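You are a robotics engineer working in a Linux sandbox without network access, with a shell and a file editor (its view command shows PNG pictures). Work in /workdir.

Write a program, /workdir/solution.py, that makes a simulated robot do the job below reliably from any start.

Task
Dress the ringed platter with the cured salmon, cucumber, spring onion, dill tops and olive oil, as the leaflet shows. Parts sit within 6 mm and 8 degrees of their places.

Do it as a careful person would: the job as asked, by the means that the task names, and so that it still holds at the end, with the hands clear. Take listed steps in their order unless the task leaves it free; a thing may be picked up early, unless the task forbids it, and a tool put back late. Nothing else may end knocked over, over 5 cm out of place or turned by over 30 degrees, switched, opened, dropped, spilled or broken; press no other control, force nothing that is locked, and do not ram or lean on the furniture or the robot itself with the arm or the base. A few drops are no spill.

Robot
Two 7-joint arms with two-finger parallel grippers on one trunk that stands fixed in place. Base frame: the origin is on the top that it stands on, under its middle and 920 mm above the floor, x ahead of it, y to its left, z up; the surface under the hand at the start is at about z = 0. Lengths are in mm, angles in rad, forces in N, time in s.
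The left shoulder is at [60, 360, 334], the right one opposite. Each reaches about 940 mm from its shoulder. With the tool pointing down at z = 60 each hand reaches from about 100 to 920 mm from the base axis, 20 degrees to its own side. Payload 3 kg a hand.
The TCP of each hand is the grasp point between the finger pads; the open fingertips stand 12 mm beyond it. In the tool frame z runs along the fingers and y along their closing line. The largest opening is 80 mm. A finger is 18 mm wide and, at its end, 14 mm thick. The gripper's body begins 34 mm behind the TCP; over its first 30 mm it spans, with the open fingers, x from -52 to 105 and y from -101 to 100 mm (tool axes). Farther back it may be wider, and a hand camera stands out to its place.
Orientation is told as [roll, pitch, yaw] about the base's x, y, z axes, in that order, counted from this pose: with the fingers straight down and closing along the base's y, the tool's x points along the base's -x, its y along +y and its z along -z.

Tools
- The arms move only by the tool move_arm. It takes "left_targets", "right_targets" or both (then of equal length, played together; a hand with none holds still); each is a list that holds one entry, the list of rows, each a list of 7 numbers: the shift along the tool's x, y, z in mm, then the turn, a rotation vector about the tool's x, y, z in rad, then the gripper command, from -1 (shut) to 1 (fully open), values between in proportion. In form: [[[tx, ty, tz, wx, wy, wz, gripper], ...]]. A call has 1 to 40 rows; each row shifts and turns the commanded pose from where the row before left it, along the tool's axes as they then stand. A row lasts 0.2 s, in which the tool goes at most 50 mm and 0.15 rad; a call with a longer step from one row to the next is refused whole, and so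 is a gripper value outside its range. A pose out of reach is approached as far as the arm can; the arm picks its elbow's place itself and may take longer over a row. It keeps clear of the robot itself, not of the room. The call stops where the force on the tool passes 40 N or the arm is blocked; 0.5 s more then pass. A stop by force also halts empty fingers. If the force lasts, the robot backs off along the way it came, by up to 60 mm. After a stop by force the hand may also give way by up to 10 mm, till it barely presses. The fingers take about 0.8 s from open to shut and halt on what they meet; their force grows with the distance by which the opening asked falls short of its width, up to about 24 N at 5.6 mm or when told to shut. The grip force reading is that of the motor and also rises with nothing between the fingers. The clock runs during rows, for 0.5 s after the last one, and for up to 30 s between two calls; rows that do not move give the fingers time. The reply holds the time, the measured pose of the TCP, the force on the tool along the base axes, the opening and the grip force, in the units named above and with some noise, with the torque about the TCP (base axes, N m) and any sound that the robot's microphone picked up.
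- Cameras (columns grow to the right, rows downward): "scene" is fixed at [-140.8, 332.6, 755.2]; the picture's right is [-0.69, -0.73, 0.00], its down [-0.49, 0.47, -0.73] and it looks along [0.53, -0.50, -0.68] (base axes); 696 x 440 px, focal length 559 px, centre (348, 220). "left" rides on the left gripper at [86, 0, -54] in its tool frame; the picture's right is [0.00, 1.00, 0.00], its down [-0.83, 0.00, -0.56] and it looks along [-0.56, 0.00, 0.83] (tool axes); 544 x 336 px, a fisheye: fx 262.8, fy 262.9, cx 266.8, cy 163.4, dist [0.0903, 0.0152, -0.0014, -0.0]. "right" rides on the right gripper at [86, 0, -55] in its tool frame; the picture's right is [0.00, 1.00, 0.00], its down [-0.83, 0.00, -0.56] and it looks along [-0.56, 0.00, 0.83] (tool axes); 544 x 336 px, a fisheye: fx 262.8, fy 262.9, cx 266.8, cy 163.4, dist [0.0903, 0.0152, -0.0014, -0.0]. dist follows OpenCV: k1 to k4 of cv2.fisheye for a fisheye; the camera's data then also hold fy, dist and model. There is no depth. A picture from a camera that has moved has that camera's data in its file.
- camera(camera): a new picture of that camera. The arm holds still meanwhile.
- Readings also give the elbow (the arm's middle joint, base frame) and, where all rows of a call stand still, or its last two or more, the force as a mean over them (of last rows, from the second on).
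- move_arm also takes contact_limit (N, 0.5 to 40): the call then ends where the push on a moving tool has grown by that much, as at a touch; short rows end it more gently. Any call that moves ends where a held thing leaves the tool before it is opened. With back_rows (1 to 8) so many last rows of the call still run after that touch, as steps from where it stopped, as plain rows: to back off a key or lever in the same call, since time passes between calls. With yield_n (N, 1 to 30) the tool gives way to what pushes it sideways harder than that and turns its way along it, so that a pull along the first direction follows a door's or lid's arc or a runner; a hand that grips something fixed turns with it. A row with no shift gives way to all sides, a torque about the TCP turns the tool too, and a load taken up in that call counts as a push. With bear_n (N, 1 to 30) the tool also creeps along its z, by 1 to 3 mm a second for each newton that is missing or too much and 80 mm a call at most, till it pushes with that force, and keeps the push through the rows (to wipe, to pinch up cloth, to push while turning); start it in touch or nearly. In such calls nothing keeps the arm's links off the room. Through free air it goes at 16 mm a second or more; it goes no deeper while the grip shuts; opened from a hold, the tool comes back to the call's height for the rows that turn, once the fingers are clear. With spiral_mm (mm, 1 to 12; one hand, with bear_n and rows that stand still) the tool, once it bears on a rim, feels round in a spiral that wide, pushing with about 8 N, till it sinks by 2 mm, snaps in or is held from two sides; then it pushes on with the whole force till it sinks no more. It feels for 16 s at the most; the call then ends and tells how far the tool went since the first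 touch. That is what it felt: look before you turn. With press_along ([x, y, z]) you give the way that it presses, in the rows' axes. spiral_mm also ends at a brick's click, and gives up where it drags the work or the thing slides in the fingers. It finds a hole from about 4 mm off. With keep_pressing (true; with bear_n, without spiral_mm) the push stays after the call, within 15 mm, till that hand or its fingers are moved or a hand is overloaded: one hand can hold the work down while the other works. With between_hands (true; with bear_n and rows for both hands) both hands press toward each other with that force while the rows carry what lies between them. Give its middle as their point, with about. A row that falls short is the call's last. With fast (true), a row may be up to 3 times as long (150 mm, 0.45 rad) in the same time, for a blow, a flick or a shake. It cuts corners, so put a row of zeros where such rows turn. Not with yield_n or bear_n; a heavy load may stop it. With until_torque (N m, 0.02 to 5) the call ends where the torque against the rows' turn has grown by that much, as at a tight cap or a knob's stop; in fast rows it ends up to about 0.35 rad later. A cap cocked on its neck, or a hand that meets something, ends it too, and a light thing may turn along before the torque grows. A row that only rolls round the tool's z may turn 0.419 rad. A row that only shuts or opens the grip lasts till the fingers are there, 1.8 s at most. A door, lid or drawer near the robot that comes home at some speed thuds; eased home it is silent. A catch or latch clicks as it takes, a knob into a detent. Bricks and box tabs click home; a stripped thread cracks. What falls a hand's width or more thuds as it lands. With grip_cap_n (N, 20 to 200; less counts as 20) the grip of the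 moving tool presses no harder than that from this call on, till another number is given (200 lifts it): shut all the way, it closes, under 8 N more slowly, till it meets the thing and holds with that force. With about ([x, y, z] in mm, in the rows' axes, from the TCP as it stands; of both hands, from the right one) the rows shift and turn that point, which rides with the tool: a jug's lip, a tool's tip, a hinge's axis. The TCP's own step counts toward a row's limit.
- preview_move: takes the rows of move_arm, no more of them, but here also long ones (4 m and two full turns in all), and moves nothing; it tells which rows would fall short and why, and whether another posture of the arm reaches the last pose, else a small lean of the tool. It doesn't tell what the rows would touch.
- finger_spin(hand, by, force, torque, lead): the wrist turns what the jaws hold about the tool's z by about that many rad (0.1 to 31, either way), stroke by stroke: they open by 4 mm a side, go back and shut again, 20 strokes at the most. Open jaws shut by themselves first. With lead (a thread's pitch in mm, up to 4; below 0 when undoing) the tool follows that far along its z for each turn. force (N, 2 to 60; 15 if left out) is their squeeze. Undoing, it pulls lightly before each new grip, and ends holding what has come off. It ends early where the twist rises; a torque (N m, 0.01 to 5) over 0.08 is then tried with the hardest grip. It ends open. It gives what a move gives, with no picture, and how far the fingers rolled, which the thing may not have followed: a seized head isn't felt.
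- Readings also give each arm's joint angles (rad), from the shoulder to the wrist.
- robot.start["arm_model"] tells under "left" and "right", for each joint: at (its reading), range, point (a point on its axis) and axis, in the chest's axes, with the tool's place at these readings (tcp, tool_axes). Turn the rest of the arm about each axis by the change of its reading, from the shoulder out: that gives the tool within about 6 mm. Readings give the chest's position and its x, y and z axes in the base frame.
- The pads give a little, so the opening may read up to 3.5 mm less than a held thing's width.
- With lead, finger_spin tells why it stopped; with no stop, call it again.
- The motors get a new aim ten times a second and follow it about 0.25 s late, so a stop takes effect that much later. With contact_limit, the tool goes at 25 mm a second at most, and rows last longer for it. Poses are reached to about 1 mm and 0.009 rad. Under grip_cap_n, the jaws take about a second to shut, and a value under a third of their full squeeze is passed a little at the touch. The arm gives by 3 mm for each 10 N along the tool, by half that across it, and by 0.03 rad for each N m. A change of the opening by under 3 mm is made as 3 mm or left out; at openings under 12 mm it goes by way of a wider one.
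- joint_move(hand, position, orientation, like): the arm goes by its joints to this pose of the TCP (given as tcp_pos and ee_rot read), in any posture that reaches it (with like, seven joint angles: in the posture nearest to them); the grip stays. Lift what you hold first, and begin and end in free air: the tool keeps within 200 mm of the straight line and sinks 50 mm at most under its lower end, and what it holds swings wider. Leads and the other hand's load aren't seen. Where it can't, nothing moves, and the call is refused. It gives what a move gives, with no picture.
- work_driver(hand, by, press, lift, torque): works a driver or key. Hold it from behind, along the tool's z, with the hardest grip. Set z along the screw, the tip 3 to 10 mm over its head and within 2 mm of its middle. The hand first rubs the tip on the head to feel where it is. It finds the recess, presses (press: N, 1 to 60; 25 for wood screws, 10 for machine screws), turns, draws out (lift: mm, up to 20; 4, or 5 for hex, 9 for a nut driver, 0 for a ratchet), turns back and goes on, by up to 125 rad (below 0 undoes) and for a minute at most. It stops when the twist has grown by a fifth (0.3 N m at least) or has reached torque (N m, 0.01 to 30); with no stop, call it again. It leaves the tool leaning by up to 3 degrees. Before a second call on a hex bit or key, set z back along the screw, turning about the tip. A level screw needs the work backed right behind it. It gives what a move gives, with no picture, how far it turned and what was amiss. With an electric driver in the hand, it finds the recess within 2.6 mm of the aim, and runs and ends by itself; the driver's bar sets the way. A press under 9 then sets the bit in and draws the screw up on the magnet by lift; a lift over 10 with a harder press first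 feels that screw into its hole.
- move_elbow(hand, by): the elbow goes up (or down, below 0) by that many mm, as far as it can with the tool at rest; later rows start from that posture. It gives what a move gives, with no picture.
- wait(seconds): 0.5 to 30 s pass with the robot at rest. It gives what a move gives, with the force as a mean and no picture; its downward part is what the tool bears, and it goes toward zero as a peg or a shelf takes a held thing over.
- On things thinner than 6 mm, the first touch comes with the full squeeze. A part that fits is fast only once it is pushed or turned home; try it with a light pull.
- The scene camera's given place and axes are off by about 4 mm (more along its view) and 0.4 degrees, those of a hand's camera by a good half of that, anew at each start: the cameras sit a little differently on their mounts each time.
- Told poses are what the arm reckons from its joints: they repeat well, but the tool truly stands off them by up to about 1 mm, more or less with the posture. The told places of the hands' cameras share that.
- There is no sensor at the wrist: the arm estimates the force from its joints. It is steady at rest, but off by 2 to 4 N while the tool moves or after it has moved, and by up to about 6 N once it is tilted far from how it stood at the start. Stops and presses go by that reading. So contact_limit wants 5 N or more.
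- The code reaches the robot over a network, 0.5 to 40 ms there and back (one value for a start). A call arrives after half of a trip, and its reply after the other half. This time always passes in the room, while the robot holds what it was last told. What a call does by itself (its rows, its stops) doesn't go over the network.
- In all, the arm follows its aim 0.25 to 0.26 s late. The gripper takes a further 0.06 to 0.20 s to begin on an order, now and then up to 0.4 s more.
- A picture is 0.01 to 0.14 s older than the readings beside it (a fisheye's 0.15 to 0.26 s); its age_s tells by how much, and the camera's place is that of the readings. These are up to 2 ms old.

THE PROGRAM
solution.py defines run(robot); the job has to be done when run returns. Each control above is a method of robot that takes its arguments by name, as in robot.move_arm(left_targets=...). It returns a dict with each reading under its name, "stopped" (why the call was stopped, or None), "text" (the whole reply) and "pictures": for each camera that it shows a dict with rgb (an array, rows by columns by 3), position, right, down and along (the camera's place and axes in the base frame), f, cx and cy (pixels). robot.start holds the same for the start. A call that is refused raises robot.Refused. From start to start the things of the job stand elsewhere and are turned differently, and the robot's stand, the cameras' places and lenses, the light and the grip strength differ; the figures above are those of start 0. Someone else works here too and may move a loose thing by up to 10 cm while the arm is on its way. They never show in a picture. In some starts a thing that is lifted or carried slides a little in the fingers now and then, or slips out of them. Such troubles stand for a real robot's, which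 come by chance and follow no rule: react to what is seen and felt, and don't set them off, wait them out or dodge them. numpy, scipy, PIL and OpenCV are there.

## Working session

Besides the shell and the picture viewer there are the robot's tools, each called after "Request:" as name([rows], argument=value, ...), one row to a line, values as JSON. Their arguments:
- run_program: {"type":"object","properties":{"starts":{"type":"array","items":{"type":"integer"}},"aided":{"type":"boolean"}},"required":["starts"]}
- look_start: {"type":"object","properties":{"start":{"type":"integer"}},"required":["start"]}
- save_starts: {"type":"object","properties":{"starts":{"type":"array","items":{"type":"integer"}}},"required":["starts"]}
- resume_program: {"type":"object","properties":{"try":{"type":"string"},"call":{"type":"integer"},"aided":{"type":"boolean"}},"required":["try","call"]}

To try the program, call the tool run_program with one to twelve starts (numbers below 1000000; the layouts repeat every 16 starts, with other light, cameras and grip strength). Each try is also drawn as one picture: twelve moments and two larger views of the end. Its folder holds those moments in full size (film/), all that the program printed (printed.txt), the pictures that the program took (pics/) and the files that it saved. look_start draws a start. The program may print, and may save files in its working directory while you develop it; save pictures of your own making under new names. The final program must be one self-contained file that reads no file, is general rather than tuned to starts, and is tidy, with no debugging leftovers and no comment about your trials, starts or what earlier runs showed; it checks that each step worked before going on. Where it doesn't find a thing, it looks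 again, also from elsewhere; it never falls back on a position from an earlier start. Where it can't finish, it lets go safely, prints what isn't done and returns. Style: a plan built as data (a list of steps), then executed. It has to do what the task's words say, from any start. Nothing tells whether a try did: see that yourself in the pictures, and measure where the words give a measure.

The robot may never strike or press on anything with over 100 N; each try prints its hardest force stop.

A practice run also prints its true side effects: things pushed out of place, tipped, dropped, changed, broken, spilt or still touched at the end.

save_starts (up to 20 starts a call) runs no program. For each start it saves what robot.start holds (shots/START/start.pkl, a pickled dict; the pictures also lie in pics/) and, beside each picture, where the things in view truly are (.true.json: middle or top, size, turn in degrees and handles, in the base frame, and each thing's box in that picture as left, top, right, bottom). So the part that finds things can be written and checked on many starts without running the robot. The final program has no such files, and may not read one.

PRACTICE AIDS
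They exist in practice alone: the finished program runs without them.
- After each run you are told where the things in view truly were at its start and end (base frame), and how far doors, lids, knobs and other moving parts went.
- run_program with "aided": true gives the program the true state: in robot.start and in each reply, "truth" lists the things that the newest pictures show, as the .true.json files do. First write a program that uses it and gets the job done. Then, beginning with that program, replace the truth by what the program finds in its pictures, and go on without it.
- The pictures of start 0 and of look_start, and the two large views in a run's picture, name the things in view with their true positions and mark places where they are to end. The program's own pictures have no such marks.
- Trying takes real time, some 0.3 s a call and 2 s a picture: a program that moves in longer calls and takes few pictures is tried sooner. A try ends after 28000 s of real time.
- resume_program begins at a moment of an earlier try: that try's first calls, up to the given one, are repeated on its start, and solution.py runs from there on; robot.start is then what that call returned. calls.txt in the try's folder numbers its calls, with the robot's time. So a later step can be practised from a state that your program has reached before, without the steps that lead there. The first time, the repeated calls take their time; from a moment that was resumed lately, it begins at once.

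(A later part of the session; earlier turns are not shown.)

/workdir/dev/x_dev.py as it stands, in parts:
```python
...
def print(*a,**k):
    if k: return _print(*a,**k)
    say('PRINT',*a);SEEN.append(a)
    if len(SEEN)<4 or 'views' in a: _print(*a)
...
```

View /workdir/v/a.png

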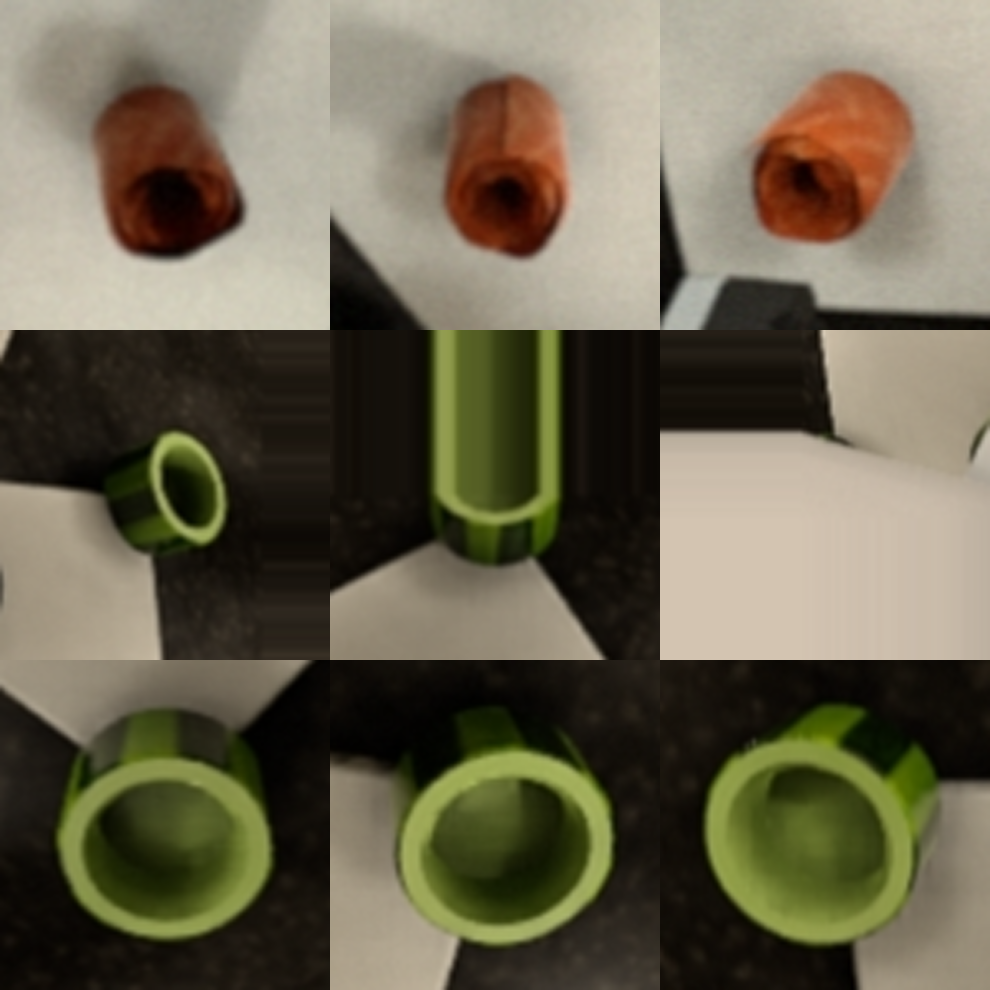

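```bash
cd /workdir/dev; cat src/52_fit.py; grep -E " v(22|81|98|124) sweep" ../runs/074_start276/dev.txt | sed -E 's/ +/ /g' | python3 -c "
import sys,re
for l in sys.stdin: print(l.split()[1],[p for p in re.findall(r\"'(.*?)'\",l) if abs(float(re.findall(r'-?[\d.]+',p)[0])-190)<60 and abs(float(re.findall(r'-?[\d.]+',p)[1]))<60])"; cat t109.py
```

```text
# ---------------------------------------------------------------- measuring a part

# How far a guess may be off: sideways, in height, in tilt; and how far to search for edges.
Doubt = namedtuple("Doubt", "sideways height tilt reaches")
ROUGH = Doubt(12.0, 4.0, 20 * DEG, (9, 6, 4, 2.5, 2))
CLOSE = Doubt(4.0, 4.0, 12 * DEG, (5, 3, 2))
LEVEL = Doubt(8.0, 0.02, 0.02 * DEG, (5, 3, 2))
HELD = Doubt(3.0, 3.0, 6 * DEG, (7, 5, 3, 2))
SLID = Doubt(2.0, 2.0, 0.02 * DEG, (7, 5, 3, 2))
SOCKETED = Doubt(4.0, 0.02, 1 * DEG, (4, 2))
Edges = namedtuple("Edges", "points spots normals weights")


def silhouette(part, view):
    """Points of the part's frame that outline its colour in the view, and their pixel normals."""
    points = np.vstack([circle(radius, height, 40) for height, radius in part.kind.outline])
    spots = view.project(carried(part.frame, points)).astype(np.float32)
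    if part.kind is OIL:
        seen = [cv2.pointPolygonTest(spots[40:] if k < 40 else spots[:40], spot.tolist(), False) > 0
                for k, spot in enumerate(spots)]
        if sum(seen) < 8:
            return np.zeros((0, 3)), np.zeros((0, 2))
        points, spots = points[seen], spots[seen]
    hull = cv2.convexHull(spots, returnPoints=False)[:, 0]
    hull = np.r_[hull, hull[0]]
    way = np.r_[0, np.cumsum(norm(np.diff(spots[hull], axis=0)))]
    marks = np.linspace(0, way[-1], 72, endpoint=False)
    piece = np.searchsorted(way, marks, "right") - 1
    normals = unit(spots[hull[piece + 1]] - spots[hull[piece]])[:, ::-1] * [1, -1]
    points = np.stack([np.interp(marks, way, column) for column in points[hull].T], -1)
    real = points[:, 2] < (part.kind.outline[-1][0] - 0.1 if part.kind.slender else np.inf)
    return points[real], normals[real]


def colour_edges(part, view, reach):
    """Where the part's colour ends, searched across its expected outline."""
    points, normals = silhouette(part, view)
    spots = view.project(carried(part.frame, points))
    size = view.pixel_size(part.middle)
    steps = np.arange(-int(2 * reach / size) - 8, int(2 * reach / size) + 9) / 2
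    lines = spots[:, None] + steps[:, None] * normals[:, None]
    kernel = np.r_[np.ones(6), 0, -np.ones(6)] / 6

    def filtered(values, weights):
        return ndimage.correlate1d(values, weights, axis=1, mode="nearest")

    colours = sample(view.rgb, lines)
    if part.kind is ONION:  # its stalk fades from green to white
        contrast = norm(filtered(np.sqrt(colours / view.lens.white), kernel))
        fall = filtered(sample(view.mask("stalk"), lines), kernel.clip(0)) * np.tanh(4 * contrast)
    else:
        fall = filtered(sample(view.mask(part.kind.colour), lines), kernel)
    best = (fall * (1 - 0.5 * (steps / steps[-1]) ** 2)).argmax(1)
    change = norm(ndimage.gaussian_filter1d(colours, 1.2, axis=1, order=1))
    change = change ** 4 * np.exp(-((steps - steps[best, None] + 0.3) / 1.7) ** 2) + 1e-12
    spots = spots + ((change * steps).sum(1) / change.sum(1))[:, None] * normals
    return Edges(points, spots, normals, ramp(fall[np.arange(len(best)), best], 0.25, 0.6))


def rim_band(part, view, reach):
    """Where the bright rim on top of a cup or dish is seen."""
    height, radius, width = part.kind.rim
    outward = circle(1.0, 0, 48)
    steps = np.arange(-reach - width, reach + width + 0.01, 0.25)
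    lines = view.project(carried(part.frame, outward[:, None] * (radius + steps)[:, None]
                                 + height * UP))
    level = np.sqrt(sample(view.rgb, lines) @ ([0.0, 0.4, 0.6] / view.lens.white))
    rise = ndimage.gaussian_filter1d(level, 2.0, order=1, mode="nearest")
    half = round(2 * width)
    band = np.sqrt(np.maximum(rise[:, :-2 * half], 0) * np.maximum(-rise[:, 2 * half:], 0))
    band *= 1 - 0.5 * (steps[half:-half] / steps[half]) ** 2
    spots = lines[np.arange(len(lines)), half + band.argmax(1)]
    ring = lines[:, len(steps) // 2]
    along = unit(np.roll(ring, 1, 0) - np.roll(ring, -1, 0))
    return Edges(radius * outward + height * UP, spots, along[:, ::-1] * [1, -1],
                 ramp(band.max(1), 0.004, 0.015))


def seen_edges(part, view, scene, reach, but):
    """All edges of the part that nothing hides in the view."""
    found = [colour_edges(part, view, reach)]
    if part.kind.rim and angle_between(view.eye - part.at(part.kind.height), part.axis) < 62 * DEG:
        found.append(rim_band(part, view, reach))
    edges = Edges(*(np.concatenate(column) for column in zip(*found)))
    points = carried(part.frame, edges.points)
    clear = view.shows(points) & view.shows(points, edges.spots)
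    clear &= ~scene.hides(points, view.eye, but)
    if part.kind is DILL and part.tilt < 45 * DEG:
        clear &= ~scene.green_behind(points, view.eye, but)
    return Edges(*(column[clear] for column in edges))


def fit(guess, views, scene, doubt, but=()):
    """The part as the views show it, and the share of its edges that bear this out."""
    scales = np.array([doubt.sideways, doubt.sideways, doubt.height, doubt.tilt, doubt.tilt])
    across = guess.frame[:3, :2]

    def changed(values):
        change = values * scales
        spin = rotation_matrix(across @ change[3:])
        return pose(guess.middle + change[:3], spin) @ pose(-guess.middle)

    def misses(values, seen):
        frame = changed(values)
        return np.concatenate([((view.project(carried(frame, edges.points)) - edges.spots)
                                * edges.normals).sum(-1) / blur for view, edges, blur in seen])

    values = np.zeros(5)
    for reach in doubt.reaches:
        part, seen = guess.moved(changed(values)), []
        back = inverse(changed(values)) @ part.frame
        for view in views:
            edges = seen_edges(part, view, scene, reach, but)
            blur = np.hypot(0.7, 0.6 / view.pixel_size(part.middle))
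            seen.append((view, edges._replace(points=carried(back, edges.points)), blur))
        if sum(len(edges.points) for _, edges, _ in seen) < 12:
            return guess, 0.0
        weights = np.concatenate([edges.weights for _, edges, _ in seen])
        for _ in range(4):
            miss = misses(values, seen)
            slopes = np.stack([misses(values + 0.01 * e, seen) - miss for e in np.eye(5)], 1) / 0.01
            trust = 0.2 * weights / (1 + (miss / (0.6 * reach)) ** 2)
            values = values - np.linalg.solve(slopes.T * trust @ slopes + np.eye(5),
                                              slopes.T * trust @ miss + values)
    agreement = weights * np.exp(-(misses(values, seen) / 2) ** 2)
    return guess.moved(changed(values)), agreement.mean()


def agreeing_edges(part, agreement, views, scene):
    """How many edges bear out a fitted part; its agreement says little where few are in sight."""
    return agreement * sum(len(seen_edges(part, view, scene, 2, ()).points) for view in views)


def overlaps(parts, views, scene, but=()):
    """How well each of some accounts of one part covers the patch of its colour, from 0 to 1."""
    shared, joint = np.zeros(len(parts)), np.full(len(parts), 1e-6)
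    for view in views:
        drawn = np.zeros((len(parts), *view.rgb.shape[:2]), np.uint8)
        for image, part in zip(drawn, parts):
            crown = [circle(radius, height, 12) for height, radius in part.kind.crown]
            for points in [silhouette(part, view)[0], np.reshape(crown, (-1, 3))]:
                points = carried(part.frame, points)
                points = points[scene.rack_distance(points) > -1]
                if len(points):
                    spots = (8 * view.project(points)).astype(np.int32)
                    cv2.fillConvexPoly(image, cv2.convexHull(spots), 1, shift=3)
        size = view.pixel_size(parts[0].middle)
        window = cv2.dilate(drawn.max(0), np.ones((3, 3)), iterations=1 + int(9 / size))
        window = (window * view.unexplained(scene, but) > 0) & (view.clear_depth > 1000)
        seen, drawn = view.mask(parts[0].kind.colour)[window], drawn[:, window]
        shared += size * np.minimum(drawn, seen).sum(1)
        joint += size * np.maximum(drawn, seen).sum(1)
    return shared / joint
v22 ['curl [187.4 5.5 43.2] t37']
v81 ['curl [187.4 5.5 43.2] t37', 'rush [183. -1.8 25.1] t72']
v98 ['rush [183. -1.8 25.1] t72', 'curl [183.2 3. 25.5] t12']
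v124 ['rush [183. -1.8 25.1] t72', 'rush [208.3 10.9 30.7] t33']
import sys
from rl import *
np.set_printoptions(precision=1)
R=pickle.load(open('reg3.pkl','rb'))
X=np.array([r[1][0] for r in R if r[0]=='roll']);Y=np.array([r[2] for r in R if r[0]=='roll'])
for a in range(-180,180,45):
    i=(Y>=a)&(Y<a+45);print(a,i.sum(),X[i].mean(0),X[i].std(0))
ims=[];labs=[]
for name in ('067_start251','067_start248','067_start253','067_start246'):
    r=Run(name);L=r.L;seen=set()
    for k,e in enumerate(L[:-3]):
        if e['step'] is not None and e['step']>=13 and e['step'] not in seen and all(L[i]['tag'][0]=='measure_from_above' for i in (k,k+1,k+2)):
            seen.add(e['step']);sc=r.scene(k+3);roll=[p for p in sc.parts if p.step and p.step[:2]==(SALMON,PLAN[e['step']].ring)][0];t=r.truth(k,roll)
            for i in (k,k+1):
                v=r.view(i);register(v,sc);im,to=crop(v,roll.at(27),24,220)
                for c,col in ((roll.at(27),(0,255,255)),(np.array(t['centre'])*[1,1,0]+roll.at(27)[2]*UP,(255,0,255))):
                    for rad in (5.3,13.4):
                        for s in to(c+circle(rad,0,int(rad*2.5))): cv2.circle(im,tuple(s.round().astype(int).tolist()),1,col,-1)
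                ims.append(im);labs.append(f"{name[-3:]} {i} {t['yaw']:.0f}")
mont(ims,6,'../v/a.png',labels=labs)
```

```bash
cd /workdir; cmp solution.py dev/final_073.py && echo same; wc -l dev/src/*; cat dev/src/80_lookout.py
```

```text
same
    24 dev/src/00_head.py
   109 dev/src/10_geom.py
   150 dev/src/20_chain.py
   213 dev/src/30_scene.py
   144 dev/src/40_view.py
   168 dev/src/50_counter.py
   153 dev/src/52_fit.py
   363 dev/src/54_detect.py
   374 dev/src/60_arm.py
   287 dev/src/70_grasp.py
   202 dev/src/80_lookout.py
   462 dev/src/85_cook.py
  2649 total
# ---------------------------------------------------------------- keeping track of the counter

SURVEY_HEIGHT, SWEEP_HEIGHT = 440.0, 290.0
# Where to look for the platter: ahead of the robot first, then farther to the sides.
SURVEY_SPOTS = [[(480, -400), (340, -280), (480, -130), (340, 20)],
                [(480, 150), (340, 280), (340, -560)]]
# Where to look for the parts, counted from the platter.
SWEEP_SPOTS = [(130, -280), (-70, -330), (-40, -200), (130, -100), (-80, -10), (130, 80),
               (-100, 170), (170, 260), (-60, 330), (200, 370)]


class Lookout:
    """Maps the counter with the hand cameras and keeps the map up to date."""

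    def __init__(self, arms, scene):
        self.arms, self.scene = arms, scene
        self.sweeps = 0
        self.platter_lost = False

    def survey(self):
        arm, scene, views = self.arms[0], self.scene, []
        arm.take_the_floor()
        for spots in SURVEY_SPOTS:
            views += self.views_down([(x, y, SURVEY_HEIGHT) for x, y in spots], 90 * DEG)
            if self.find_platter(views):
                break
        else:
            raise Setback("the ringed platter is not to be seen")
        self.sweep(views)
        scene.unknown = 0.0

    def views_down(self, eyes, bearing):
        """Pictures straight down from as many of the places as a hand can reach."""
        views = []
        for eye in eyes:
            for arm in self.arms:
                with suppress(Setback):
                    arm.take_the_floor()
                    views.append(arm.look_down(np.array(eye, float), bearing))
                    break
        return views

    def find_platter(self, views):
        """Enter the platter and the leaflet in the scene, and tell whether they were found."""
        scene = self.scene
        for middle, _ in sorted(find_discs(views), key=lambda disc: abs(disc[1] - PLATTER_RADIUS)):
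            for arm in self.arms:
                arm.lens.white = platter_white(views, middle)
            leaflet = find_leaflet(views, middle)
            if leaflet is not None:
                scene.platter, scene.leaflet, scene.unknown = pose(middle), leaflet, DILL.height
                if self.calibrate(views):
                    return True
        return False

    def calibrate(self, survey):
        """Calibrate both cameras on the disc taken for the platter; tell whether it has rings."""
        scene, views = self.scene, list(survey)
        for arm in self.arms[::-1]:
            arm.take_the_floor()
            own = []
            for distance, slant in ((270, 15), (200, 35), (200, 35), (220, 30)):
                target = scene.platter[:3, 3] + PLATTER_RIM * UP
                with suppress(Setback):
                    own.append(arm.look_at(target, distance, slant * DEG, own[1:]))
            views += own
        lenses = [arm.lens for arm in self.arms if any(view.lens is arm.lens for view in views)]
        middle, scene.platter_radius = fit_rim(views, scene.platter[:3, 3], lenses)
        for lens in lenses:
            lens.white = platter_white([view for view in views if view.lens is lens], middle)
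        for view in views:
            view.masks.clear()
        clearness, bearing = ring_pattern(views[len(survey):], middle)
        scene.platter = pose(middle, turn(UP, bearing))
        return clearness > 0.04

    def sweep(self, earlier=()):
        """Look over the whole counter, from other places each time, and map it anew."""
        scene = self.scene
        middle = scene.platter[:3, 3] + 30 * min(self.sweeps, 1) * heading(2.4 * self.sweeps)
        self.sweeps += 1
        views = self.views_down([middle + (x, y, SWEEP_HEIGHT) for x, y in SWEEP_SPOTS], 0)
        views += earlier
        scene.rack = find_rack(views, scene)
        map_surfaces(views, scene)
        self.review(views, (90, middle[1] - 370), (760, middle[1] + 440))

    def review(self, views, low, high):
        """Between two corners, forget the loose parts that are gone and enter the new ones."""
        scene = self.scene
        for part in scene.loose_parts():
            inside = (part.middle[:2] > low).all() and (part.middle[:2] < high).all()
            if inside and is_gone(part, best_views(views, part.middle), scene):
                scene.parts.remove(part)
        find_parts(views, scene, low, high)

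    def views_of(self, point, distance, slant, sides):
        """A picture of the point for each entry of `sides`, which lists the sides to prefer."""
        views = []
        right, left = self.arms
        far = norm(point - right.chain.shoulder) > norm(point - left.chain.shoulder) + 130
        for toward in sides:
            for arm in (left, right) if right.load or far and not left.load else (right, left):
                with suppress(Setback):
                    arm.take_the_floor()
                    views.append(arm.look_at(point, distance, slant, views, toward))
                    break
        if len(views) < 2:
            raise Setback("no camera gets a look at a place")
        return views

    def platter_views(self, arms):
        """A picture from each of the hands where it is, set right by the platter's rim."""
        views = [arm.look() for arm in arms]
        found = [register(view, self.scene) for view in views]
        self.platter_lost = len(views) > 1 and not any(found)
        if self.platter_lost:
            raise Setback("the platter is not where it was")
        return views

    def views_round(self, point, distance=200, slant=45 * DEG, sides=((),) * 3):
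        """Pictures of a point on the platter from three sides, set right by its rim."""
        views = self.views_of(point, distance, slant, sides)
        for view in views:
            register(view, self.scene)
        return views

    def views_of_planted(self, roll):
        """Pictures of what stands in the roll, from sides that show little green behind it."""
        outward = unit((roll.foot - self.scene.platter[:3, 3]) * [1, 1, 0])
        sides = turn(UP, np.array([0, 140, -140]) * DEG) @ outward
        return self.views_round(roll.at(34), 145, 62 * DEG, sides[:, None])

    def measure_from_above(self, roll):
        views = self.views_round(roll.at(SALMON.height), 175, 12 * DEG)
        measure_seated(roll, views, self.scene)
        centre_on_top(roll, views)

    def find_platter_again(self):
        scene, old = self.scene, self.scene.platter
        views = self.views_of(old[:3, 3], 330, 20 * DEG, [()] * 3)
        for middle, _ in find_discs(views):
            if norm(middle - old[:3, 3]) < 150:
                scene.platter = pose(middle, turn(UP, ring_pattern(views, middle)[1]))
                self.platter_lost = False
        for part in set(scene.parts) - set(scene.loose_parts()):
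            part.foot = part.moved(scene.platter @ inverse(old)).foot

    def look_over_platter(self):
        """Take back the steps whose parts are no longer on the platter."""
        views = self.views_round(self.scene.platter[:3, 3] + 30 * UP, 260)
        for part in self.scene.parts:
            if part.step and is_gone(part, views, self.scene):
                part.step = None

    def search_round(self, point):
        views = self.views_of(point * [1, 1, 0], 240, 28 * DEG, [()] * 4)
        self.review(views, point[:2] - 150, point[:2] + 150)

    def inspect(self, part):
        """Look closely at where the part was; return the part that is there now, or None."""
        scene, middle = self.scene, part.middle
        views = self.views_of(middle, 175, 32 * DEG, [()] * 3)
        scene.parts.remove(part)
        self.review(views, middle[:2] - 125, middle[:2] + 125)
        found = min(scene.loose_parts(), key=lambda p: norm(p.middle - middle), default=None)
        if found is None or norm(found.middle - middle) > 20:
            if (is_gone(part, views, scene) or not measure(part, views, scene)
                    or not scene.has_room_for(part)):
                return None
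            scene.parts.append(found := part)
        found.inspected, found.failures = True, part.failures
        if found.kind in (SALMON, CUP) and found.tilt > 60 * DEG:
            views = self.views_of(middle, 150, 55 * DEG, [[found.axis], [-found.axis]])
            turned = flat_end_down(found, views)
            found.foot, found.axis = turned.foot, turned.axis
        return found

    def inspect_lookalikes(self, kind):
        for part in self.scene.loose_parts():
            alike = (part.kind.colour, part.kind.slender) == (kind.colour, kind.slender)
            if alike and not part.inspected and part in self.scene.parts:
                self.inspect(part)
            if self.scene.loose_parts(kind):
                return

    def find(self, kind, near):
        """A loose part of the kind, freshly measured."""
        searches = [self.sweep, lambda: self.inspect_lookalikes(kind),
                    lambda: self.search_round(self.scene.platter[:3, 3])]
        for _ in range(10):
            loose = self.scene.loose_parts(kind)
            if loose:
                part = self.inspect(min(loose, key=lambda p: (p.failures, norm(p.middle - near))))
                if part and part.kind is kind:
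                    part.belly = unit(part.axis * part.axis[2] - UP)
                    return part
            elif searches:
                searches.pop(0)()
        for part in self.scene.loose_parts():
            part.inspected = False
        raise Setback(f"no {kind.name} is to be seen")
```

```bash
cd /workdir/dev; cat src/30_scene.py src/40_view.py
```

```text
# ---------------------------------------------------------------- the things on the counter

# The opening at which the pads touch a part, by how much they close further to hold it, from which
# force on it is held well, by how much a looser grip is tightened, and which force would harm it.
Pinch = namedtuple("Pinch", "width bite least step most", defaults=[1.0, np.inf])


@dataclass(frozen=True)
class Kind:
    """A kind of part. All are round; heights run along the axis from the lower end."""
    name: str
    colour: str
    bulk: tuple       # cylinders (from, to, radius) that enclose it
    outline: tuple    # circles (height, radius) that span what the cameras measure
    handle: tuple     # the heights between which the pads may hold it
    pinch: Pinch
    rim: tuple = ()   # height, radius and width of a bright band on its top
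    crown: tuple = ()  # circles that span its leaves

    @property
    def height(self):
        return self.bulk[-1][1]

    @property
    def radius(self):
        return self.bulk[-1][2]

    @property
    def slender(self):
        return len(self.bulk) > 1


OIL = Kind("olive oil dish", "yellow", ((0, 27, 24.5),), ((17, 21.0), (27, 21.8)),
           (10, 27), Pinch(48.0, 3.0, 2.0), rim=(27, 23.2, 2.0))
CUP = Kind("cucumber cup", "green", ((0, 26, 23),), ((0, 22.8), (25.7, 22.8)),
           (8, 26), Pinch(46.0, 4.0, 2.0), rim=(25.7, 20.0, 6.0))
CURL = Kind("cucumber curl", "green", ((0, 27, 22.5),), ((0, 21.5), (25, 21.5)),
            (8, 25), Pinch(44.5, 4.4, 2.0))
SALMON = Kind("salmon roll", "red", ((0, 30, 14),), ((0, 13.2), (27, 13.4)),
              (3, 28), Pinch(28.0, 0.3, 1.5, 0.35, 6.0))
ONION = Kind("spring onion brush", "green", ((0, 48, 6.5), (48, 64, 9)), ((0, 5.6), (41, 5.4)),
             (38, 58), Pinch(12.8, 2.3, 2.0), crown=((41, 5.4), (60, 8)))
DILL = Kind("dill top", "green", ((0, 40, 2.5), (40, 52, 9), (52, 72, 15)), ((0, 2.0), (38, 2.0)),
            (52, 66), Pinch(32.8, 1.0, 3.0, 0.4, 12.0), crown=((38, 2), (58, 13), (67, 10)))


@dataclass(eq=False)
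class Part:
    kind: Kind
    foot: np.ndarray
    axis: np.ndarray
    belly: np.ndarray = field(default_factory=lambda: np.zeros(3))  # the way to its heavy side
    step: tuple = None       # the step of the plan that it fulfils where it is
    inspected: bool = False  # it has been looked at from close by
    failures: int = 0        # how often it could not be taken, or stood askew

    def at(self, height):
        return self.foot + self.axis * height

    @property
    def middle(self):
        return self.at(self.kind.height / 2)

    @property
    def tilt(self):
        return angle_between(self.axis, UP)

    @property
    def frame(self):
        return pose(self.foot, swing(UP, self.axis))

    def moved(self, frame):
        return Part(self.kind, carried(frame, self.foot[None])[0], frame[:3, :3] @ self.axis,
                    frame[:3, :3] @ self.belly)

    def balls(self):
        return beads([(self.at(a + min(r, b - a) / 2), self.at(b - min(r, b - a) / 2), r)
                      for a, b, r in self.kind.bulk])

    def distance(self, points):
        height = (points - self.foot) @ self.axis
        across = norm(points - self.foot - height[..., None] * self.axis)
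        return np.min([prism_distance(across - r, np.abs(height - (a + b) / 2) - (b - a) / 2)
                       for a, b, r in self.kind.bulk], 0)


PLATTER_RADIUS, PLATTER_RIM, PLATTER_FLOOR = 115.3, 14.0, 9.0
RING_CIRCLE, RING_RADIUS, RING_TOP = 68.0, 29.0, 12.0
BOARD_TOP, PLATE_TOP = 8.0, 28.0
RACK_SIZE, RACK_FLOOR = np.array([200.0, 44.0, 22.0]), 5.0
RACK_HOLES = np.arange(-80, 81, 32)
LEAFLET_SIZE, LEAFLET_MARGIN = np.array([135.0, 420.0, 265.0]), 6.0
WORK_WIDTH = 400.0
MAP_CORNER, MAP_CELL, MAP_SHAPE = np.array([60.0, -780.0]), 3.0, (250, 440)


def map_points(height):
    cells = MAP_CORNER + MAP_CELL * np.stack(np.indices(MAP_SHAPE), -1)
    return np.dstack([cells, np.full(MAP_SHAPE, float(height))])


def map_lookup(grid, points):
    index = np.moveaxis((points[..., :2] - MAP_CORNER) / MAP_CELL, -1, 0)
    return ndimage.map_coordinates(grid, index, order=1, mode="nearest")


@dataclass
class Scene:
    """What is known of the counter."""
    platter: np.ndarray = None   # frame under its middle, x toward the ring nearest the leaflet
    platter_radius: float = PLATTER_RADIUS
    leaflet: np.ndarray = None   # frame at the middle of its lower edge, x toward its back
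    rack: np.ndarray = None      # frame under its middle, x along it
    boards: np.ndarray = field(  # map of the signed distance from the cutting boards
        default_factory=lambda: np.full(MAP_SHAPE, 200.0))
    bare: np.ndarray = None      # map of how far the bare counter extends round each cell
    unknown: float = 270.0       # the height up to which things may stand that are not mapped yet
    cramped: bool = False        # the usual margins leave no way to take a part
    columns: list = field(default_factory=list)
    plates: list = field(default_factory=list)
    parts: list = field(default_factory=list)

    def loose_parts(self, kind=None):
        return [part for part in self.parts if part.step is None and kind in (None, part.kind)]

    def discs(self):
        return [(self.platter[:2, 3], PLATTER_RADIUS, PLATTER_RIM)] + self.plates

    def in_work_area(self, points, margin=0):
        return np.abs(points[..., 1] - self.platter[1, 3] - 40) < WORK_WIDTH - margin

    def support(self, points):
        """The height of the surface under each point."""
        height = np.where(map_lookup(self.boards, points) < 0, BOARD_TOP, 0.0)
        on_platter = norm(points[..., :2] - self.platter[:2, 3]) < PLATTER_RADIUS
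        return np.where(on_platter, PLATTER_FLOOR, height)

    def leaflet_distance(self, points):
        x, y, z = np.moveaxis(carried(inverse(self.leaflet), points), -1, 0)
        depth, width, height = LEAFLET_SIZE
        off_face = (z * depth - x * height) / np.hypot(depth, height)
        return prism_distance(np.abs(y) - width / 2, np.maximum(off_face, z - height))

    def leaflet_outline(self):
        corners = LEAFLET_SIZE * np.array([(0, -0.5, 0), (0, 0.5, 0), (1, 0.5, 1), (1, -0.5, 1)])
        sides = np.linspace(corners, np.roll(corners, -1, 0), 20, axis=1)
        return carried(self.leaflet, sides.reshape(-1, 3))

    def rack_distance(self, points):
        if self.rack is None:
            return np.full(points.shape[:-1], np.inf)
        across = rectangle_distance(carried(inverse(self.rack), points), RACK_SIZE)
        return prism_distance(across, points[..., 2] - RACK_SIZE[2])

    def column_distance(self, points):
        """Distance of each point from the columns that carry the robot's shoulders."""
        across = np.min([norm(points[..., :2] - column) for column in self.columns], 0)
        z = points[..., 2]
        return prism_distance(across - np.interp(z, (90, 150), (72, 58)), z - 390)

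    def may_hold_part(self, points):
        return self.in_work_area(points) & (self.leaflet_distance(points) > 8)

    def has_room_for(self, part):
        """Whether the part can be where it seems to be: in no other, and above the counter."""
        upper = part.at(0.75 * part.kind.height)[None]
        lowest = min(part.at(height)[2] - radius * np.sin(part.tilt)
                     for height, radius in ((0, 0), *part.kind.outline))
        return (min(lowest, upper[0, 2]) > -7
                and all(other.distance(upper)[0] > 0 for other in self.parts if other is not part))

    def hides(self, points, eye, but=()):
        """Whether a part, the rack or the platter's rings stand between each point and the eye."""
        steps = np.array([0, 2, 5, 9, 14, 20, 27, 35, 44, 54, 65, 77])
        line = points[:, None] + unit(eye - points)[:, None] * steps[:, None]
        hidden = (self.support(points) == PLATTER_FLOOR) & (points[:, 2] < RING_TOP + 1)
        for part in self.parts:
            if part not in but and (norm(points - part.middle) < 120).any():
                hidden |= (part.distance(line) < 1.5).any(1)
        return hidden | (self.rack_distance(line) < 1).any(1)

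    def green_behind(self, points, eye, but=()):
        """Whether the eye sees each point against a green part."""
        line = points[:, None] + unit(points - eye)[:, None] * np.arange(4, 200, 5)[:, None]
        backed = np.zeros(len(points), bool)
        for part in set(self.parts) - set(but):
            if part.kind.colour == "green" and (norm(points - part.middle) < 220).any():
                backed |= (part.distance(line) < 1).any(1)
        return backed

    def distance(self, points, but=()):
        """Signed distance of each point from everything known, except the parts in `but`."""
        z = points[..., 2]
        if self.leaflet is None:
            return z - self.unknown
        unseen = prism_distance(WORK_WIDTH + 150 - np.abs(points[..., 1] - self.platter[1, 3]),
                                z - 290)
        leaflet_margin, part_margin = (0, -2) if self.cramped else (LEAFLET_MARGIN, 0)
        result = np.minimum(self.leaflet_distance(points) - leaflet_margin, unseen)
        low = points[z < 190]
        height = low[:, 2]
        gaps = [height - self.unknown,
                prism_distance(map_lookup(self.boards, low), height - BOARD_TOP)]
        gaps += [prism_distance(norm(low[:, :2] - middle) - radius, height - top)
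                 for middle, radius, top in self.discs()]
        gaps = np.min(gaps + [self.rack_distance(low)], 0)
        for part in self.parts:
            if part not in but:
                x, y, _ = part.middle
                near = np.flatnonzero((np.abs(low[:, 0] - x) < 130) & (np.abs(low[:, 1] - y) < 130))
                gaps[near] = np.minimum(gaps[near], part.distance(low[near]) - part_margin)
        result[z < 190] = np.minimum(result[z < 190], gaps)
        return result
# ---------------------------------------------------------------- pictures


class Lens:
    """A hand camera: its fisheye, its white, and how it sits against where it is said to sit."""

    def __init__(self, picture):
        self.focal = np.array([picture["f"], picture["fy"]])
        self.centre = np.array([picture["cx"], picture["cy"]])
        self.terms = [*picture["dist"][::-1], 1.0]
        self.correction = np.eye(4)
        self.white = None

    def project(self, points):
        across = np.maximum(np.hypot(points[..., 0], points[..., 1]), 1e-9)
        angle = np.minimum(np.arctan2(across, points[..., 2]), 1.8)
        bent = angle * np.polyval(self.terms, angle * angle)
        return points[..., :2] * (bent / across)[..., None] * self.focal + self.centre


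def camera_pose(picture):
    axes = np.array([picture["right"], picture["down"], picture["along"]]).T
    return pose(picture["position"], Rotation.from_matrix(axes).as_matrix())


def sample(image, spots):
    """The image's values at pixel places (..., 2)."""
    if image.ndim == 3:
        return np.stack([sample(image[..., k], spots) for k in range(3)], -1)
    return ndimage.map_coordinates(image, [spots[..., 1], spots[..., 0]], np.float32, order=1,
                                   mode="nearest")


def ramp(value, low, high):
    return np.clip((value - low) / (high - low), 0, 1)


def between(value, low, high, soft):
    return ramp(np.minimum(value - low, high - value), -soft, soft)


# Tests on red, green and blue, which are scaled so that the platter has 100 of each.
COLOURS = {
    "green": lambda r, g, b: ramp((1.15 * g - r - 0.15 * b - 0.6) / (g + 4), 0.02, 0.1) * (b < g),
    "stalk": lambda r, g, b: ramp(g / (r + 0.5), 0.9, 0.96)
    * between(b / (g + 0.5), 0.2, 0.95, 0.05),
    "leaf": lambda r, g, b: ramp((g - 1.6 * r + 0.45 * b) / (g + 3), -0.02, 0.12) * (b < 0.9 * g)
    * ramp(r, 40, 25),
    "dill": lambda r, g, b: ramp((g - 1.6 * r + 0.45 * b) / (g + 3), 0.12, 0.26) * (b < 0.9 * g),
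    "sprig": lambda r, g, b: np.log(g + 4) - 1.3 * np.log(r + 4) - 0.15 * np.log(b + 4),
    "red": lambda r, g, b: ramp((r - 1.55 * g) / (r + 5), 0.02, 0.16),
    "yellow": lambda r, g, b: between((r - 1.5) / (g + 0.5), 0.96, 1.27, 0.04)
    * ramp((b + 1) / (g + 0.5), 0.44, 0.3),
    "wood": lambda r, g, b: between(r / (g + 0.5), 1.14, 1.5, 0.04)
    * between(b / (g + 0.5), 0.35, 0.9, 0.05) * ramp(g, 16, 26),
    "pale": lambda r, g, b: between(b / (r + 0.5), 0.75, 1.35, 0.06) * ramp(g, 25, 40),
    "white": lambda r, g, b: between(b / (r + 0.5), 0.8, 1.3, 0.06) * ramp(g, 50, 66),
    "grey": lambda r, g, b: between(b / (r + 0.5), 0.65, 1.4, 0.06) * ramp(g, 66, 50)
    * (1 - COLOURS["green"](r, g, b)),
    "blue": lambda r, g, b: ramp(b / (g + 3), 1.2, 1.6),
    "dark": lambda r, g, b: ramp(np.maximum(r, b), 32, 22) * (1 - COLOURS["green"](r, g, b)),
}


class View:
    """One picture of a hand camera, with the places where the robot itself is in the way."""

    def __init__(self, picture, lens, tool, gap, bodies):
        self.rgb, self.lens = np.asarray(picture["rgb"]), lens
        self.told = camera_pose(picture)
        self.masks = {}
        self.clear_depth = np.full(self.rgb.shape[:2], 5000, np.float32)
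        hand = np.split(finger_points(gap), 2)
        hand += [np.array([(x, y + d, z) for x in (-20, 24) for d in (0, 20) for z in (-34, -50)])
                 for y in range(-100, 100, 20)]
        for ball in sorted(bodies, key=lambda ball: -norm(ball[:3] - self.eye)):
            sight = ball[:3] - self.eye
            if angle_between(sight, self.told[:3, 2]) < 1.3:
                self.cover(carried(pose(ball[:3], swing(UP, sight)), circle(ball[3], 0, 16)),
                           norm(sight))
        for points in hand:
            self.cover(carried(tool, points), 0, margin=9)
        self.clear_depth[[0, 1, -2, -1]] = self.clear_depth[:, [0, 1, -2, -1]] = 0

    def cover(self, points, depth, margin=0):
        hull = cv2.convexHull(self.project(points).round().astype(np.int32))
        cv2.fillConvexPoly(self.clear_depth, hull, float(depth))
        cv2.polylines(self.clear_depth, [hull], True, float(depth), 2 * margin + 1)

    @property
    def frame(self):
        return self.told @ self.lens.correction

    @property
    def eye(self):
        return self.frame[:3, 3]

    def project(self, points):
        frame = self.frame
        return self.lens.project((points - frame[:3, 3]) @ frame[:3, :3])

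    def shows(self, points, spots=None):
        """Whether each point is in the picture and not behind the robot."""
        spots = self.project(points) if spots is None else spots
        index = np.clip(spots.round().astype(int), 0, np.array(self.rgb.shape[1::-1]) - 1)
        return self.clear_depth[index[..., 1], index[..., 0]] > norm(points - self.eye)

    def unexplained(self, scene, but=()):
        """An image that is 0 where the leaflet or a known part shows, and 1 elsewhere."""
        image = np.ones(self.rgb.shape[:2], np.uint8)
        cv2.fillPoly(image, [self.project(scene.leaflet_outline()).astype(np.int32)], 0)
        for part in set(scene.parts) - set(but):
            for low, high, radius in part.kind.bulk:
                points = np.vstack([circle(radius + 3, h, 16) for h in (low - 2, high + 3)])
                spots = self.project(carried(part.frame, points))
                if angle_between(part.middle - self.eye, self.told[:3, 2]) < 1.3:
                    cv2.fillConvexPoly(image, cv2.convexHull(spots.round().astype(np.int32)), 0)
        return image

    def pixel_size(self, point):
        return norm(point - self.eye) / self.lens.focal[0]

    def mask(self, colour):
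        """How surely each pixel has the colour, from 0 to 1."""
        if colour not in self.masks:
            smooth = cv2.GaussianBlur(self.rgb.astype(np.float32), (0, 0), 0.8)
            r, g, b = np.moveaxis(smooth * (100 / self.lens.white), -1, 0)
            self.masks[colour] = COLOURS[colour](r, g, b).astype(np.float32)
        return self.masks[colour]


def consensus(views, points, image_of, prior=0.0):
    """The mean, over the views that show each point, of an image made from each view."""
    total, weight = np.zeros(points.shape[:-1]), np.full(points.shape[:-1], prior + 1e-6)
    for view in views:
        spots = view.project(points)
        shown = view.shows(points, spots)
        total += shown * sample(image_of(view), spots)
        weight += shown
    return total / weight


def coloured(views, points, colour):
    return consensus(views, points, lambda view: view.mask(colour))
```

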